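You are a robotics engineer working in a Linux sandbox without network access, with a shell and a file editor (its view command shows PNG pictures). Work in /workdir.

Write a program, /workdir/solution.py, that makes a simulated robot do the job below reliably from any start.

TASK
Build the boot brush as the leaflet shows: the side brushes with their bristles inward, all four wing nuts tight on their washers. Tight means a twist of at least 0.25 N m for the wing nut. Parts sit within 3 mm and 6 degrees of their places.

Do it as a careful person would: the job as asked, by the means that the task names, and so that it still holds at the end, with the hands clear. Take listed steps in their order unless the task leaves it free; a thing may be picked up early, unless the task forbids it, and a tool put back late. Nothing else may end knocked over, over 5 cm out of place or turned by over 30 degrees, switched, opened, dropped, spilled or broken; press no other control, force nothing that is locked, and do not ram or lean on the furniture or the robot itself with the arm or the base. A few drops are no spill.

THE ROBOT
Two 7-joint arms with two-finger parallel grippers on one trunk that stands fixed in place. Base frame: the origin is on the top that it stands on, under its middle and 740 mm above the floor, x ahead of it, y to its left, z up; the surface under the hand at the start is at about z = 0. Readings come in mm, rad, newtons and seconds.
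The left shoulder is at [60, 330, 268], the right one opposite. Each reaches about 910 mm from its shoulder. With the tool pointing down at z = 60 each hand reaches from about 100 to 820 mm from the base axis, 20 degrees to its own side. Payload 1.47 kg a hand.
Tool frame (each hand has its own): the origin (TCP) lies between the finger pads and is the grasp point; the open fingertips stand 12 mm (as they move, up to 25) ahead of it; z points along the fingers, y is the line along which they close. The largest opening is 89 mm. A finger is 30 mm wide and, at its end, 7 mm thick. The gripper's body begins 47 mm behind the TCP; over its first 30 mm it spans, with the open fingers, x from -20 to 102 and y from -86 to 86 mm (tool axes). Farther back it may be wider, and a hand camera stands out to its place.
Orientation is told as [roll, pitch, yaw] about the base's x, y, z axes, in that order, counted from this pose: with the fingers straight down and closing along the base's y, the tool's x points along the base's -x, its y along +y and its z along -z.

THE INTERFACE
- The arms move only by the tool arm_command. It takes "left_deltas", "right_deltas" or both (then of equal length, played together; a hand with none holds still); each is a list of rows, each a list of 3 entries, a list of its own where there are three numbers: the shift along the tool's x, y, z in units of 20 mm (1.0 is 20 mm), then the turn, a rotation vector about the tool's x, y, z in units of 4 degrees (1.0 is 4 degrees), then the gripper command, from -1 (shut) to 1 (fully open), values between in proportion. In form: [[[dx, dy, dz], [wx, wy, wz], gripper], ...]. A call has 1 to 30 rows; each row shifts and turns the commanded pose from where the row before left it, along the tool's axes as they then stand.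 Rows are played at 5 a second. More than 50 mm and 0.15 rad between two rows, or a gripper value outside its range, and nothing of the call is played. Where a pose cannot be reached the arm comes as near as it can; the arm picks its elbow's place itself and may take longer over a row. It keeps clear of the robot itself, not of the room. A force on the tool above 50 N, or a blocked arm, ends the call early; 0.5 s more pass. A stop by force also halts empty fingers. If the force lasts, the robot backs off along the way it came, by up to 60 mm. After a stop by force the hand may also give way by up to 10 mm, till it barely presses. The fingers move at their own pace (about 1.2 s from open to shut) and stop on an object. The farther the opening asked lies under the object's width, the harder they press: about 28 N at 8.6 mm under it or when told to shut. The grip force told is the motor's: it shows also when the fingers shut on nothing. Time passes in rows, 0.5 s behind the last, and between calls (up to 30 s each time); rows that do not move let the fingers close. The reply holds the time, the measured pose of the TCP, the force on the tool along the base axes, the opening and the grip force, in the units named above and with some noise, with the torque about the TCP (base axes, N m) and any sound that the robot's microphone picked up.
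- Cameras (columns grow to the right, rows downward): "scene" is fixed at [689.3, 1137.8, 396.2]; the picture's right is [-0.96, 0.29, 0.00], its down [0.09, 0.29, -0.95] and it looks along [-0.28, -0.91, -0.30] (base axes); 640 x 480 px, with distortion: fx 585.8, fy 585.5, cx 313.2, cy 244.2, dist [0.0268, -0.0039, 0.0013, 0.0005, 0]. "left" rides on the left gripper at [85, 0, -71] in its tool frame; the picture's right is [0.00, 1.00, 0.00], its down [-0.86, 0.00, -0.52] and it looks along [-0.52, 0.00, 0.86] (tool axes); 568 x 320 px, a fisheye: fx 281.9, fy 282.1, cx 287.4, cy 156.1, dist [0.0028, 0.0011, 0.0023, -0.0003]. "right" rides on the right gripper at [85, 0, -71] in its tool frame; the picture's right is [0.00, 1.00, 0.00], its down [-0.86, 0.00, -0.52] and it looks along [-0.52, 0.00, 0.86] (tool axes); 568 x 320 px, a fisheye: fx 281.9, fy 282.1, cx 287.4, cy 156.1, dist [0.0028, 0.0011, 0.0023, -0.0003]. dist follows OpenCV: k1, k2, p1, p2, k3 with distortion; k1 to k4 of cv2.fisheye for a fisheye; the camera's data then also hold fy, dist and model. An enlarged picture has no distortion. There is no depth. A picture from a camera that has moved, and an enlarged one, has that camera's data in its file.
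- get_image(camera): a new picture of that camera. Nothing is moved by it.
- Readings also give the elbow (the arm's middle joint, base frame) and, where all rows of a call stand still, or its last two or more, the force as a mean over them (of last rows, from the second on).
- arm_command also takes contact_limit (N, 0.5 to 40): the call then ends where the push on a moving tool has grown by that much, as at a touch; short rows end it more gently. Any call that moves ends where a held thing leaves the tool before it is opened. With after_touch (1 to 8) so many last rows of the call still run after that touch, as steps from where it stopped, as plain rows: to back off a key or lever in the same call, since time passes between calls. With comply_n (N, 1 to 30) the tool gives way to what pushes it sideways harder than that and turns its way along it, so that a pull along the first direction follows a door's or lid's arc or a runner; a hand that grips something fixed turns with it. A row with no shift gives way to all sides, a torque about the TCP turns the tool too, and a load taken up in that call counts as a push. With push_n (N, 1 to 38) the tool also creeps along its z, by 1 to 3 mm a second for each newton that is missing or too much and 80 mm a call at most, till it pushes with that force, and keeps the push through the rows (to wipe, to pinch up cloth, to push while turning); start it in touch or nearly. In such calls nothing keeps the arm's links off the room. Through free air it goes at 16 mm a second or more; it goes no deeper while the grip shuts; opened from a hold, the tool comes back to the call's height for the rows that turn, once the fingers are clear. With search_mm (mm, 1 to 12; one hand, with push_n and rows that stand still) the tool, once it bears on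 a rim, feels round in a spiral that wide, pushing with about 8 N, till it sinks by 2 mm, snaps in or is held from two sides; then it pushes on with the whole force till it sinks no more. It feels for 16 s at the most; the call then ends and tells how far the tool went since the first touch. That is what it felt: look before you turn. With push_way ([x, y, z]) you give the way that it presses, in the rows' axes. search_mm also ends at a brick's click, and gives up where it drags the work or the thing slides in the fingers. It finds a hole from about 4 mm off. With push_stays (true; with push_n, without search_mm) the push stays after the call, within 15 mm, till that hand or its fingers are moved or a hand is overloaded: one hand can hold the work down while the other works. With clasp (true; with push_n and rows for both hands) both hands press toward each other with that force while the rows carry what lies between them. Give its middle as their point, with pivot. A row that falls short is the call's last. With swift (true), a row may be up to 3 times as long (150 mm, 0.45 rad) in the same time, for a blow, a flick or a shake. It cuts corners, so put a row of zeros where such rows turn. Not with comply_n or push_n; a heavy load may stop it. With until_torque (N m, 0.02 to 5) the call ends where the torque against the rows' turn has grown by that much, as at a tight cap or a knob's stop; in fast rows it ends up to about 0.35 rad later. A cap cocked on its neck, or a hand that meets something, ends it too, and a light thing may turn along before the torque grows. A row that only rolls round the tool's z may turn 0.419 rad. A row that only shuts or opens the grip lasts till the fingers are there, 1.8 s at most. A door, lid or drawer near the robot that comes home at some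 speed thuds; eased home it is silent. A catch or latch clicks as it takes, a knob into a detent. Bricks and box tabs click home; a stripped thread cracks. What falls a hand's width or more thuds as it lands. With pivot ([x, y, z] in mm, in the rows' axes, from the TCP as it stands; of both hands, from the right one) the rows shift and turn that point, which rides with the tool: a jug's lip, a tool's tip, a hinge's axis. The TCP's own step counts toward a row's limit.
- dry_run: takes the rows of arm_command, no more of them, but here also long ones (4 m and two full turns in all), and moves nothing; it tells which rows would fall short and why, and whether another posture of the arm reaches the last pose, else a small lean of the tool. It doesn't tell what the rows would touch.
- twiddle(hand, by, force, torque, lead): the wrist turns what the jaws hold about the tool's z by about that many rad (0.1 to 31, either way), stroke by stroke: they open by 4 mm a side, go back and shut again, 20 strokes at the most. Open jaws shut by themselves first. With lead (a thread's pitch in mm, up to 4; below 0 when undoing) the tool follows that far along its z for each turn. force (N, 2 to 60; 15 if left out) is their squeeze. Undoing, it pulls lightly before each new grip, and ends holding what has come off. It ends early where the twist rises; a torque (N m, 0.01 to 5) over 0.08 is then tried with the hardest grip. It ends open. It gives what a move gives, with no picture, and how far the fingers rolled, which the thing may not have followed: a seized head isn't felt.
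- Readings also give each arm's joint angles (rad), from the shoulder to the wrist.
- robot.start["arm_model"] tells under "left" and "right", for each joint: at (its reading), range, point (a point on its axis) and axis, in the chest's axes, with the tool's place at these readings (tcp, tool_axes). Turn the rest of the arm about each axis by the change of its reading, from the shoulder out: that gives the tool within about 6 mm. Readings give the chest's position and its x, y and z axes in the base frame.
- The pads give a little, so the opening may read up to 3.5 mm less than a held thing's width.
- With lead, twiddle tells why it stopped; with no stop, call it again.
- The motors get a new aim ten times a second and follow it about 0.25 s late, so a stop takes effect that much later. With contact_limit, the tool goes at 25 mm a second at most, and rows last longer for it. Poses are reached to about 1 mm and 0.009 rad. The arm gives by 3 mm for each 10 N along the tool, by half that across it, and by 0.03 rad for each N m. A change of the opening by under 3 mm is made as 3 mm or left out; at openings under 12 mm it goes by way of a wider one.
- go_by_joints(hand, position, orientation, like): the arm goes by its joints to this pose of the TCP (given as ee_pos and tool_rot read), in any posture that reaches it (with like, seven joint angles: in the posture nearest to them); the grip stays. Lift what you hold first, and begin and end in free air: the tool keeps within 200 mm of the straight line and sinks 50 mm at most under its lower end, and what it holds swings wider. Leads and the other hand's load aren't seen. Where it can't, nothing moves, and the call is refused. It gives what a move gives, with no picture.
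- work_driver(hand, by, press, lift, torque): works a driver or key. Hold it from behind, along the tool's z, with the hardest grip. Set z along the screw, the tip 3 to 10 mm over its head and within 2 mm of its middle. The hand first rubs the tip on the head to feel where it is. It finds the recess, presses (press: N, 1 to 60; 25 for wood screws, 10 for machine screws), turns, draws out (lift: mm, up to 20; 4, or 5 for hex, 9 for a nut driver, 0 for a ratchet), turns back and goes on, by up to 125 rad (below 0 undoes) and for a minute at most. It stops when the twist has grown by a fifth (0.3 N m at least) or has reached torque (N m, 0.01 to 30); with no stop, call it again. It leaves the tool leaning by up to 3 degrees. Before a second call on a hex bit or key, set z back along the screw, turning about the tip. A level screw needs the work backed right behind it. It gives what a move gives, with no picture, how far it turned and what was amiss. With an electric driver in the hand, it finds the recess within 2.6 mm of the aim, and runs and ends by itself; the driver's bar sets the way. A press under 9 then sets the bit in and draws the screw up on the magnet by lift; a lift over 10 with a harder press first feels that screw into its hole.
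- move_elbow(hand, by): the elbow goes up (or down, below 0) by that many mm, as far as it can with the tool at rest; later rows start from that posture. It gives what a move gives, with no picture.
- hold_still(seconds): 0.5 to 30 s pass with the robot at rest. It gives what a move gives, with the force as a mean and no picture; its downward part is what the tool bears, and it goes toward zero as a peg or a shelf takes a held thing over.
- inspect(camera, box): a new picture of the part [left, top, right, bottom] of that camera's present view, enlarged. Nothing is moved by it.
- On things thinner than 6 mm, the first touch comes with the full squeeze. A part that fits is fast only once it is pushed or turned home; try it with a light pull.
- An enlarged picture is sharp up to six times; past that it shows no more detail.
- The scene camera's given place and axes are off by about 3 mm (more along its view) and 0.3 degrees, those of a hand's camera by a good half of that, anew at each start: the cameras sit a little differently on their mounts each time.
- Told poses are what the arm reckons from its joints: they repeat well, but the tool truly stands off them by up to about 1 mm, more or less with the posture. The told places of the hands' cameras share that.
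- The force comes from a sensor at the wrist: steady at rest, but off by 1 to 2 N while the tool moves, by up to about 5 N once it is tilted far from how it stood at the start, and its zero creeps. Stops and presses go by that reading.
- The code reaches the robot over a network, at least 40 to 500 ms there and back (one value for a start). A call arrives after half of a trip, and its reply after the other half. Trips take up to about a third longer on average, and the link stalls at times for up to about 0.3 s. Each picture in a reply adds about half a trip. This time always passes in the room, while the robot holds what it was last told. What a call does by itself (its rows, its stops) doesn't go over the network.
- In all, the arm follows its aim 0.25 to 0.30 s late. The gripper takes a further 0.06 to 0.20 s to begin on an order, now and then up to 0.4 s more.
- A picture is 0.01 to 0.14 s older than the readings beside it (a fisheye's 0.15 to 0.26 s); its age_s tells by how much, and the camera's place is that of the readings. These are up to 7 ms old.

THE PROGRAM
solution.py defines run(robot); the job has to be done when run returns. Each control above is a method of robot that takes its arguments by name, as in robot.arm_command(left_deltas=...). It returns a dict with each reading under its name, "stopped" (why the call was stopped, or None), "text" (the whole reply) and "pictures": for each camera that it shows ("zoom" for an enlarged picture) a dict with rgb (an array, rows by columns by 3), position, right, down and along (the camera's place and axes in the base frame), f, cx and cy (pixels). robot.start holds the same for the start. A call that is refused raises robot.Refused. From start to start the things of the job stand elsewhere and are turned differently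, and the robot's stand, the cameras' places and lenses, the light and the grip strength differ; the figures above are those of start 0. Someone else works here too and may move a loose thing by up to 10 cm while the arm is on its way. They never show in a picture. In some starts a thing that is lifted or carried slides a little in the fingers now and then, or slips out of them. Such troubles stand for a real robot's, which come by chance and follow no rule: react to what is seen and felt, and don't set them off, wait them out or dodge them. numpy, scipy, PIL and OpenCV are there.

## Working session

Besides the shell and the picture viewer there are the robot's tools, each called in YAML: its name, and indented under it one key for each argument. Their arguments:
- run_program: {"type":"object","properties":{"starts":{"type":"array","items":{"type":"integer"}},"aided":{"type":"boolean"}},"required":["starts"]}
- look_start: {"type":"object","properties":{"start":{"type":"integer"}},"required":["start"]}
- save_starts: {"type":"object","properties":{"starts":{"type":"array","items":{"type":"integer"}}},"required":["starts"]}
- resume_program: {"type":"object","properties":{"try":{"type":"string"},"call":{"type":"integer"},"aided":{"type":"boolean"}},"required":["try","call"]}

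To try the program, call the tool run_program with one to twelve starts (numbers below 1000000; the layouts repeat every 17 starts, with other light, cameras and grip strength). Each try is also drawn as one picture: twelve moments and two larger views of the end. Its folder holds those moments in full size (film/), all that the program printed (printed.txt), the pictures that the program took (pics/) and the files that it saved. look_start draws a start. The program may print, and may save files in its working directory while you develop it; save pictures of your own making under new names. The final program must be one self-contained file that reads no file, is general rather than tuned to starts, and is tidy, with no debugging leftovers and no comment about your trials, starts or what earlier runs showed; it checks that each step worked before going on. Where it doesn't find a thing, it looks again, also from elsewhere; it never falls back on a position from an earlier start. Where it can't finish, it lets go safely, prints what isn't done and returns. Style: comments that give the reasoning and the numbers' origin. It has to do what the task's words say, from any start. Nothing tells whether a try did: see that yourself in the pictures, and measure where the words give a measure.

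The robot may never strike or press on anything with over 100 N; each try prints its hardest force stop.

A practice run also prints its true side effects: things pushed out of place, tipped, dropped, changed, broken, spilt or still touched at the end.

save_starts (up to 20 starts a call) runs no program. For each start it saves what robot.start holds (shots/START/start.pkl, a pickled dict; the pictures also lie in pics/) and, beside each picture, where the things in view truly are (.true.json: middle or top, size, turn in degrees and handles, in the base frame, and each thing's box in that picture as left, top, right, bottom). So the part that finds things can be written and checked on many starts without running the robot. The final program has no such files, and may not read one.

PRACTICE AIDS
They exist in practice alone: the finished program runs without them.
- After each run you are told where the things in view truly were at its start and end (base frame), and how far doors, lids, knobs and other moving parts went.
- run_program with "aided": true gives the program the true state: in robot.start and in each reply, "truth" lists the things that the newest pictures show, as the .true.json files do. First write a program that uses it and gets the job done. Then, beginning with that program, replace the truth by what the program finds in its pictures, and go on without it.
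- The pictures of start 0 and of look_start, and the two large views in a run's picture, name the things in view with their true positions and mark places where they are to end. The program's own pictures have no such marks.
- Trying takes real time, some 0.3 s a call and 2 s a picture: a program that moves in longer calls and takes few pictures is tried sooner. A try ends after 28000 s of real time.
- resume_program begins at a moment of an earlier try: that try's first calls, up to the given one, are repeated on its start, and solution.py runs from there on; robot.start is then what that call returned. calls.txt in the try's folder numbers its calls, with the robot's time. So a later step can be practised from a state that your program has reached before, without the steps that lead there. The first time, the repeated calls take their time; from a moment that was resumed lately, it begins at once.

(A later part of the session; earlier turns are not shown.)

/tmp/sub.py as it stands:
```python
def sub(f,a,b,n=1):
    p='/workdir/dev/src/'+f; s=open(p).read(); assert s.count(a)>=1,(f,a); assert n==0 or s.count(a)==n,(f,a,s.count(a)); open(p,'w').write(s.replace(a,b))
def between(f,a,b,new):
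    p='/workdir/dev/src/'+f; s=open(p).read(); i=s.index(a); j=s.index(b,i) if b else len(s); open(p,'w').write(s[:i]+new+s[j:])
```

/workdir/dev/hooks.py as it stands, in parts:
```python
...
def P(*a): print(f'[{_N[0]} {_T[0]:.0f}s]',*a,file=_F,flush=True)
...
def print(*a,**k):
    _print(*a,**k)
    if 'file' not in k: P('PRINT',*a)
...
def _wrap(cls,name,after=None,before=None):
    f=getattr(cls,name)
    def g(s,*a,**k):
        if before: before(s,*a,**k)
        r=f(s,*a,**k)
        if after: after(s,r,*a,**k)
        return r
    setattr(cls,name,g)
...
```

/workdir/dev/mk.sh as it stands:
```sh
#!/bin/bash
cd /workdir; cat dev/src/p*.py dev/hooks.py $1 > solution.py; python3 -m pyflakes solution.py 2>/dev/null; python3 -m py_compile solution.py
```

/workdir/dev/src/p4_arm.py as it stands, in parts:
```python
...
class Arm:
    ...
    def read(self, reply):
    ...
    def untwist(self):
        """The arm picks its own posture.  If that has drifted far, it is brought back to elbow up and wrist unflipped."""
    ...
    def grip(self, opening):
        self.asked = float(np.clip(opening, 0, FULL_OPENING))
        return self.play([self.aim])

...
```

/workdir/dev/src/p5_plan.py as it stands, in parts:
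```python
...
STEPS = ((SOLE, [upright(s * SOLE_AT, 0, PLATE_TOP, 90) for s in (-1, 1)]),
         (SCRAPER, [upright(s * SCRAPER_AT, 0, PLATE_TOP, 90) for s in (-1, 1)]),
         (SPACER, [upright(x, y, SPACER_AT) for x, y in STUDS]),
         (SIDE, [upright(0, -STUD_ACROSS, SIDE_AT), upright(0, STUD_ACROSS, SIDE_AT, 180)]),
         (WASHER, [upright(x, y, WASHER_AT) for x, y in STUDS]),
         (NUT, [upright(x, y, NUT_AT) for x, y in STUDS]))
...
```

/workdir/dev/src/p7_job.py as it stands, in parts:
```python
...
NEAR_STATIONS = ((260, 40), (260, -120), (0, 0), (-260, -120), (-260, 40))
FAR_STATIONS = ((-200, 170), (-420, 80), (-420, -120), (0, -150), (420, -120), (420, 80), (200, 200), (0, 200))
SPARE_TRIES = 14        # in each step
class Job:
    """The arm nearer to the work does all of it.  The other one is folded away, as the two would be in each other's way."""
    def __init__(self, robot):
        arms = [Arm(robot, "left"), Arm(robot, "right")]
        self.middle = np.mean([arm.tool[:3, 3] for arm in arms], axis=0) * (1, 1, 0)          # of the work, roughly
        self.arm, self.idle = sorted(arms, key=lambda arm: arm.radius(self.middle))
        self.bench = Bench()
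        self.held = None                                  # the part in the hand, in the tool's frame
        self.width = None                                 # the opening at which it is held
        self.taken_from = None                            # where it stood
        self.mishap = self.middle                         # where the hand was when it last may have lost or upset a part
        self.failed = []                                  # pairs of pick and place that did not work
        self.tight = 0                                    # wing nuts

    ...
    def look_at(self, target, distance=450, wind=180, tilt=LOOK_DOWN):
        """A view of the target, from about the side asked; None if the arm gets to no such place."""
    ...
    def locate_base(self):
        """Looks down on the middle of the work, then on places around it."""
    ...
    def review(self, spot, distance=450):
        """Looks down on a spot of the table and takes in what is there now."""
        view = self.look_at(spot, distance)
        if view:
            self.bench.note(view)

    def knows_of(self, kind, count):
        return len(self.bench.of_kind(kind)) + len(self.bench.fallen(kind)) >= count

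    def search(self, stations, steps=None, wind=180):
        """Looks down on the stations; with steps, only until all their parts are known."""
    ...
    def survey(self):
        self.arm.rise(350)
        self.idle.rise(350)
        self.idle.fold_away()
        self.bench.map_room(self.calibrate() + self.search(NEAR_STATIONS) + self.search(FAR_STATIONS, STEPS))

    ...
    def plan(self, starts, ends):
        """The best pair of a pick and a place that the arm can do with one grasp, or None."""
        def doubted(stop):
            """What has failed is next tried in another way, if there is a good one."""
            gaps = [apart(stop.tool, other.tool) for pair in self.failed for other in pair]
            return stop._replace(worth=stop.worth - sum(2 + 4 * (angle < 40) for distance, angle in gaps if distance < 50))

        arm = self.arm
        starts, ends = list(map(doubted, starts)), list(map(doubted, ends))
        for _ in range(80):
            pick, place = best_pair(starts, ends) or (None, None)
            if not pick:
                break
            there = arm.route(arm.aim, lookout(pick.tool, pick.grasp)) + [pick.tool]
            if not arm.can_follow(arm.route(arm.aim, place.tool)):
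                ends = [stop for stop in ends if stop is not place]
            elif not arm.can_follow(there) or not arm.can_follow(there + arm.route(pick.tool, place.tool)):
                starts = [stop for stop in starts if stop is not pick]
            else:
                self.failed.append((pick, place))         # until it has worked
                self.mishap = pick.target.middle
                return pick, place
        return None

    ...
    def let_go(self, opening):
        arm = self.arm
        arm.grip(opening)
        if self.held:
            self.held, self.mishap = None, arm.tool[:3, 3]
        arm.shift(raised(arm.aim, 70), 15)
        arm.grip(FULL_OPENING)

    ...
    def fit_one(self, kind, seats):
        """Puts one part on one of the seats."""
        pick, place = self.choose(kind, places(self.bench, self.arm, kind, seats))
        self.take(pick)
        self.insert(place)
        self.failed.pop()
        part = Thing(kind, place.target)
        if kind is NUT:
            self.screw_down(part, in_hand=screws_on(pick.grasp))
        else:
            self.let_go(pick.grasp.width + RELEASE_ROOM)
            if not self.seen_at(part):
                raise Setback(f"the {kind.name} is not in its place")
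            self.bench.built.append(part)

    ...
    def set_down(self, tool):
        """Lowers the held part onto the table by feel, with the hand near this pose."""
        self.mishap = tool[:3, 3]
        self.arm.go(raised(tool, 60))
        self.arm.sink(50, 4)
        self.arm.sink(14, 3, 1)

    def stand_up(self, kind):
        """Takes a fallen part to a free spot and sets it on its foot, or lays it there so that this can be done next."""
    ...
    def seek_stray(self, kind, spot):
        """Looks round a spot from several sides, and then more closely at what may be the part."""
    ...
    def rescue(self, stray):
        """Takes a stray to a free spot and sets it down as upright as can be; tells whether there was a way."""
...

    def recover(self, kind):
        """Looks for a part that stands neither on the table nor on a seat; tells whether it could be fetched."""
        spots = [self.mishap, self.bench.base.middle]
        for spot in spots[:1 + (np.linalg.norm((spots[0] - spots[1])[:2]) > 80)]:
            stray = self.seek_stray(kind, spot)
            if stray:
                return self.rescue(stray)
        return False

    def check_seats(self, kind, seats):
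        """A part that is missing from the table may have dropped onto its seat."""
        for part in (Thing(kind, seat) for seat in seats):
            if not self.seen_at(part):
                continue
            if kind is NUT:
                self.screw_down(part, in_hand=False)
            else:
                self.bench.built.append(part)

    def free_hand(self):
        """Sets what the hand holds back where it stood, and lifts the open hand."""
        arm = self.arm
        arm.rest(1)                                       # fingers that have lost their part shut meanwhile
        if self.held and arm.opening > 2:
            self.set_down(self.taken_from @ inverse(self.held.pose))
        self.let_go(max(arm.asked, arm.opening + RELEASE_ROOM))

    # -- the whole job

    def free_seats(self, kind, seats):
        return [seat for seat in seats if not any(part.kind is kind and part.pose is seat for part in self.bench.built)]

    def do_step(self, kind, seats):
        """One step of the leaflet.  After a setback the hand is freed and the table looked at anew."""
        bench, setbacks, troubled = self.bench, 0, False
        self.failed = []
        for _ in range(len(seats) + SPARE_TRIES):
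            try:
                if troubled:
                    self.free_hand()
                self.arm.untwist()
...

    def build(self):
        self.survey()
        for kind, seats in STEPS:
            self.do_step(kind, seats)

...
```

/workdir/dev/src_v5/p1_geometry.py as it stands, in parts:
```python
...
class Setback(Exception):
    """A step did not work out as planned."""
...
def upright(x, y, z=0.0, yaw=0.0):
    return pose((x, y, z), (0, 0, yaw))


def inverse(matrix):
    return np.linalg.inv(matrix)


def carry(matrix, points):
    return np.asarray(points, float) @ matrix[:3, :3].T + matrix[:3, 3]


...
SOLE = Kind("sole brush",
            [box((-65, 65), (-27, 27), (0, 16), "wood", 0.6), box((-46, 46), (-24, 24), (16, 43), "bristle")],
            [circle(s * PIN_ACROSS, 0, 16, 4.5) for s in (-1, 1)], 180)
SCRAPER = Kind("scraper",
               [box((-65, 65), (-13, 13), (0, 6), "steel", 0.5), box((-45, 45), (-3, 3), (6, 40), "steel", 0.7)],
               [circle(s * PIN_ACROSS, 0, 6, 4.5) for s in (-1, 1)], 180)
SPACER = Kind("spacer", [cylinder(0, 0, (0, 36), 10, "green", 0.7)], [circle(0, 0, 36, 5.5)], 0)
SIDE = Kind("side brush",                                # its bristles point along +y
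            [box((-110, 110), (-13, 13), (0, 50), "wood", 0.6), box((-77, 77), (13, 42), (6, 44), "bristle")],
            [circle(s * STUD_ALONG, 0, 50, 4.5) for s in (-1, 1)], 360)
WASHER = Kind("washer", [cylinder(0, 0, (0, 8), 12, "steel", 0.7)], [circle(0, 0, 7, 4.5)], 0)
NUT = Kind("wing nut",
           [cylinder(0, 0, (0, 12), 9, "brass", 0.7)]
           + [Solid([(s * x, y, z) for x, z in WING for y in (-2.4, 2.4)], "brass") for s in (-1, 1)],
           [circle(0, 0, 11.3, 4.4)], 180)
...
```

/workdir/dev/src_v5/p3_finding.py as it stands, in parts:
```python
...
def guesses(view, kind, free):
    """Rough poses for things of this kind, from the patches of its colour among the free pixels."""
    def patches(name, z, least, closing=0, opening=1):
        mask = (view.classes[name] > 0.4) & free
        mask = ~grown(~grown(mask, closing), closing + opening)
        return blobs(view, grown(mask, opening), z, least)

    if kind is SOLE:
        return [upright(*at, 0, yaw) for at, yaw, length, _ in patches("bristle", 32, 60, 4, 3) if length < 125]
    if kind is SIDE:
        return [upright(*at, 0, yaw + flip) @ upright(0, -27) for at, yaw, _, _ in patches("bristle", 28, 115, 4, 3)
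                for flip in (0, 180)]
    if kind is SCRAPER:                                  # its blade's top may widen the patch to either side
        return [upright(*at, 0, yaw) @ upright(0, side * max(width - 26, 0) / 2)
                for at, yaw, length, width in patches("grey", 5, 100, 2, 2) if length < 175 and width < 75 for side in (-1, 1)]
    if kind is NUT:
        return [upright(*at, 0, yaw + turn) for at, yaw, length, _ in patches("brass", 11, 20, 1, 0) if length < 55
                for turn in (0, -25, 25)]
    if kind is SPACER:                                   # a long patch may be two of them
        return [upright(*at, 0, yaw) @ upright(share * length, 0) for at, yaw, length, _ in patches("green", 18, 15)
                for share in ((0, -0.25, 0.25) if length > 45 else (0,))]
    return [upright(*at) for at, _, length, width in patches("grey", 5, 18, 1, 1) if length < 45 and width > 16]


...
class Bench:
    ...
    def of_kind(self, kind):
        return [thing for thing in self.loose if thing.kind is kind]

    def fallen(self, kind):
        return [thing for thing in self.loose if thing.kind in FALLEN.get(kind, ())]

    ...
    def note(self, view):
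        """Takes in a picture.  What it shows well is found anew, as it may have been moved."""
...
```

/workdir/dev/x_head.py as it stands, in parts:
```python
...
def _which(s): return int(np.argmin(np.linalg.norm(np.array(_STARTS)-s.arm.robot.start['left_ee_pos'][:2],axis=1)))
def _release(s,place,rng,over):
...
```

View /tmp/m.png

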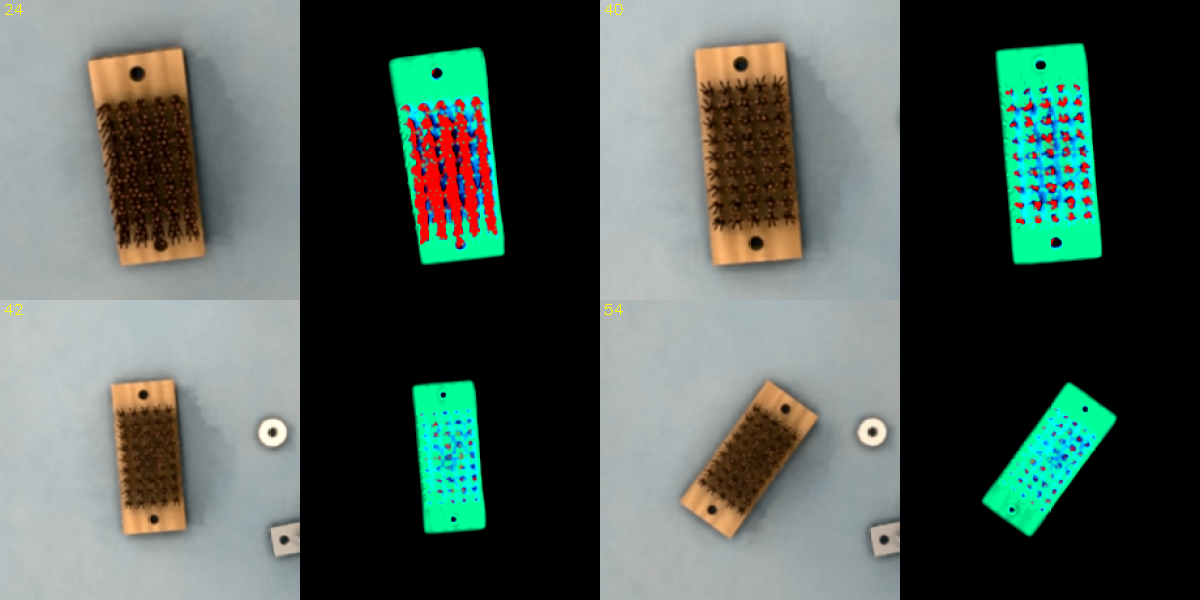

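```bash
cd /workdir && cat > /tmp/e.py <<'E'
exec(open('/tmp/sub.py').read())
sub('p3_finding.py','''    if kind is SOLE:
        return [upright(*at, 0, yaw) for at, yaw, length, _ in patches("bristle", 32, 60, 4, 3) if length < 125]
''','''    if kind is SOLE:                                     # from straight above, its block shows between the tufts
        return ([upright(*at, 0, yaw) for at, yaw, length, _ in patches("bristle", 32, 60, 4, 3) if length < 125]
                + [upright(*at, 0, yaw) for at, yaw, length, width in patches("wood", 16, 120, 3) if length < 145 and width < 70])
''')
f='p7_job.py'
sub(f,'''        self.mishap = self.middle                         # where the hand was when it last may have lost or upset a part
''','''        self.mishaps = []                                 # places where a part may have been lost or upset
''')
sub(f,'''                self.failed.append((pick, place))         # until it has worked
                self.mishap = pick.target.middle
''','''                self.failed.append((pick, place))         # until it has worked
                self.mishaps.append(pick.target.middle)
''')
sub(f,'''        arm.grip(opening)
        if self.held:
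            self.held, self.mishap = None, arm.tool[:3, 3]
''','''        arm.grip(opening)
        self.held = None
''')
sub(f,'''        self.failed.pop()
''','''        del self.failed[-1], self.mishaps[-1]
''')
sub(f,'''        self.mishap = tool[:3, 3]
''','''        self.mishaps.append(tool[:3, 3])
''')
between(f,'    def recover(self, kind):','    def check_seats','''    def recover(self, kind):
        """Looks for a part that stands neither on the table nor on a seat; tells whether it could be fetched."""
        searched = []
        for spot in self.mishaps[::-1]:
            if all(np.linalg.norm((spot - other)[:2]) > 80 for other in searched):
                searched.append(spot)
                stray = self.seek_stray(kind, spot)
                if stray:
                    return self.rescue(stray)
        return False

    def distrust(self, kind):
        """A part that defeats try after try may not lie as it seems to from above: it is then sought as a stray."""
        parts = self.bench.of_kind(kind) + self.bench.fallen(kind)
        if parts:
            part = min(parts, key=lambda part: np.linalg.norm(part.middle - self.mishaps[-1]))
            self.bench.loose.remove(part)
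            self.mishaps.append(part.middle)

''')
sub(f,'''            self.set_down(self.taken_from @ inverse(self.held.pose))
''','''            self.set_down(self.taken_from @ inverse(self.held.pose))
        elif self.held:
            self.mishaps.append(arm.tool[:3, 3])
''')
sub(f,'''        view = self.look_at(spot, distance)
        if view:
            self.bench.note(view)
''','''        view = self.look_at((*spot[:2], 0), distance)
        if view:
            self.bench.note(view)
''')
between(f,'    def do_step(self','    def build(self','''    def go_on(self, kind, seats, setbacks):
        """Does the next thing that a step needs.  After a setback the hand is freed and the table looked at anew."""
        bench = self.bench
        if setbacks:
            bench.upset = True
            self.free_hand()
        self.arm.untwist()
        if setbacks:
            bench.note(self.locate_base())
            self.review(self.mishaps[-1])
        free = self.free_seats(kind, seats)
        self.search(NEAR_STATIONS + FAR_STATIONS, [(kind, free)], (180, 180, 130, 230)[setbacks % 4])
        if not self.knows_of(kind, len(free)):
            self.check_seats(kind, free)
            free = self.free_seats(kind, seats)
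        if setbacks and setbacks % 3 == 0:
            self.distrust(kind)
        if not free or (not self.knows_of(kind, len(free)) and self.recover(kind)):
            return
        if bench.fallen(kind) and not bench.of_kind(kind):
            self.stand_up(bench.fallen(kind)[0].kind)
        else:
            self.fit_one(kind, free)

    def do_step(self, kind, seats):
        """One step of the leaflet."""
        self.failed, self.mishaps, setbacks = [], [self.bench.base.middle], 0          # setbacks in a row
        for _ in range(len(seats) + SPARE_TRIES):
            try:
                self.go_on(kind, seats, setbacks)
                setbacks = 0
            except Setback as setback:
                print(f"Trying again: {setback}.")
                setbacks += 1
            if not setbacks and not self.free_seats(kind, seats):
                return
        raise Setback(f"too many tries at a {kind.name} have failed")

''')
E
python3 /tmp/e.py; grep -n "mishap\b" dev/src/*.py; diff <(sed -n '/def review/,/def knows_of/p' dev/src_v5/p7_job.py) <(sed -n '/def review/,/def knows_of/p' dev/src/p7_job.py); sed -n '/def do_step/,/def build/p;/def free_hand/,/-- the whole/p' dev/src_v5/p7_job.py; cat dev/src/p6_nut.py
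```

```text
3c3
<         view = self.look_at(spot, distance)
---
>         view = self.look_at((*spot[:2], 0), distance)
    def free_hand(self):
        """Sets what the hand holds back where it stood, and lifts the open hand."""
        arm = self.arm
        arm.rest(1)                                       # fingers that have lost their part shut meanwhile
        if self.held and arm.opening > 2:
            self.set_down(self.taken_from @ inverse(self.held.pose))
            self.bench.loose.append(Thing(self.held.kind, self.taken_from))
        self.let_go(max(arm.asked, arm.opening + RELEASE_ROOM))

    # -- the whole job
    def do_step(self, kind, seats):
        """One step of the leaflet.  After a setback the hand is freed and the table looked at anew."""
        bench, setbacks, troubled = self.bench, 0, False
        self.failed = []
        for _ in range(len(seats) + SPARE_TRIES):
            try:
                if troubled:
                    self.free_hand()
                self.arm.untwist()
                if troubled:
                    bench.note(self.locate_base())
                    if self.failed:
                        self.review(self.failed[-1][0].target.middle)
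                    troubled = False
                free = self.free_seats(kind, seats)
                self.search(NEAR_STATIONS + FAR_STATIONS, [(kind, free)], (180, 180, 130, 230)[setbacks % 4])
                if not self.knows_of(kind, len(free)):
                    self.check_seats(kind, free)
                free = self.free_seats(kind, seats)
                if not free:
                    return
                if bench.fallen(kind) and not bench.of_kind(kind):
                    self.stand_up(bench.fallen(kind)[0].kind)
                else:
                    self.fit_one(kind, free)
            except Setback as setback:
                print(f"Trying again: {setback}.")
                setbacks, troubled, bench.upset = setbacks + 1, True, True
        raise Setback(f"too many tries at a {kind.name} have failed")

    def build(self):
# --------------------------------------------------------------------------
# Turning a wing nut down
# --------------------------------------------------------------------------

PITCH = 1.25            # M8
THREAD_AT = 124.0       # a nut slides this far down its stud before the thread takes
FIRST_WIND, LAST_WIND = 325.0, 45.0                      # the wrist's range; screwing on unwinds it
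WINGS_CLEAR = 52.0      # the opening at which the fingers pass round the 40 mm wings
HUB_HOLD = 2.5 + fingertip(18)                           # the TCP over a nut's underside, with the pads on its hub
TIGHT = 0.48            # N m, well over the 0.25 asked; the pads are forced open from about 0.8 on


class Screwing:
    """Turns one nut with the wrist, half a turn at a time, after which the wings lie as before.

    The hand holds the nut by its hub, on its stud.
    """

    def __init__(self, arm):
        self.arm, self.axis, self.z = arm, arm.tool[:2, 3], arm.tool[2, 3]

    def travel_left(self):
        return max(self.z - HUB_HOLD - NUT_AT, 0)

    def room(self):
        """How far the wrist can still turn."""
        return self.arm.wind(self.arm.aim) - LAST_WIND

    def turn(self, angle, per_row, **options):
        """Turns about the stud, clockwise from above if the angle is positive, and follows the thread down."""
        count = int(np.ceil(abs(angle) / per_row))
        drop = min(max(angle, 0) / 360 * PITCH, self.travel_left())
        self.z -= drop
        centre = upright(*self.arm.aim[:2, 3])
        return self.arm.play([centre @ upright(0, 0, -drop * share, -angle * share) @ inverse(centre) @ self.arm.aim
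                              for share in np.arange(1, count + 1) / count], **options)

    def stroke(self, angle):
        """One stroke; tells whether the nut has met its washer.  A stop comes 0.3 s late, so the last are slow."""
        stopped = self.turn(angle, 20 if self.travel_left() > 2 else 6, until_torque=0.25)
        self.axis = (self.axis + self.arm.tool[:2, 3]) / 2            # the stud draws the hand toward its true axis
        return stopped or self.arm.torque[2] > 0.15

    def regrip(self):
        """Lets go, winds back by half a turn and takes the hub again."""
        arm = self.arm
        arm.grip(WINGS_CLEAR)
        if self.turn(-180, 22.5):
            raise Setback("the hand caught on the wing nut")
        lack = np.append(self.axis, self.z) - arm.tool[:3, 3]
        arm.shift(hand_pose(arm.aim[:3, 3] + 0.6 * lack, heading(arm.aim)))
        self.close()

    def close(self):
        self.arm.grip(0)
        if not 15 < self.arm.opening < 26:
            raise Setback("the fingers did not close on the wing nut's hub")

    def tighten(self):
        """Turns on in small steps; tells whether the twist got to TIGHT.

        It grows by 0.02 N m a degree.  Under load single readings scatter by 0.1 N m, so six are averaged.
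        """
        twists = [0.0] * 6
        while self.room() > -15:
            self.turn(2 if max(twists) > 0.1 else 4, 2)
            twists.append(self.arm.torque[2])
            self.arm.hold(self.arm.aim)
            twists.append(self.arm.torque[2])
            if np.mean(twists[-6:]) > TIGHT:
                return True
        return False

    def run(self):
        self.close()
        self.arm.play([raised(self.arm.aim, -1.2)])       # the thread takes under the light push that this makes
        for _ in range(22):                               # the nut seats after a little over six turns
            if self.stroke(max(self.room(), 1)) and self.tighten():
                return
            self.regrip()
        raise Setback("the wing nut does not get tight")
```

```bash
cd /workdir && cat > dev/x_t2.py <<'E'
_PLANS={0:[(SOLE,1),(SCRAPER,1),(SIDE,1)],1:[(SOLE,0),(SCRAPER,0),(SIDE,0)],2:[(SCRAPER,1),(SPACER,1),(SIDE,1)],
 3:[(SPACER,1)]*3,4:[(SPACER,1)]*3,5:[(SPACER,1)]*3,6:[(WASHER,1)]*3,7:[(WASHER,1)]*3,8:[(WASHER,1)]*3,9:[(NUT,1)]*3,10:[(NUT,1)]*3,11:[(NUT,1)]*3}
_insert=Job.insert; _TODO=[]; _rng=[None]; _LAST=[None]
def _ins(s,place):
    if not _rng[0]:
        w=_which(s); _rng[0]=np.random.default_rng(w+200); _TODO.extend(_PLANS[w%12]); _LAST[0]=_TODO[-1][0]
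    if _TODO and _TODO[0][0] is s.held.kind:
        held=s.held; _release(s,place,_rng[0],_TODO.pop(0)[1]); s.held=held; s.arm.grip(0)
        raise Setback(f'practice drop of a {held.kind.name}')
    _insert(s,place)
Job.insert=_ins
_wrap(Job,'review',lambda s,r,*a:P('TRUTH',[(t['name'],*carry(inverse(s.bench.base.pose),t['centre']).round().astype(int).tolist(),t['tilt']) for t in _TRUTH[0] or [] if _K[0].name in t['name']]))
_K=[None]
_wrap(Job,'recover',lambda s,r,k:print('recover',k.name,r))
_wrap(Job,'stand_up',lambda s,r,k:print('stood up',k.name))
def _b(s):
    s.survey()
    for kind,seats in STEPS:
        _K[0]=kind; s.do_step(kind,seats)
        if kind is _LAST[0]: return
Job.build=_b
SPARE_TRIES=9
E
dev/mk.sh "dev/x_head.py dev/x_t2.py"
```

```text
(no output)
```

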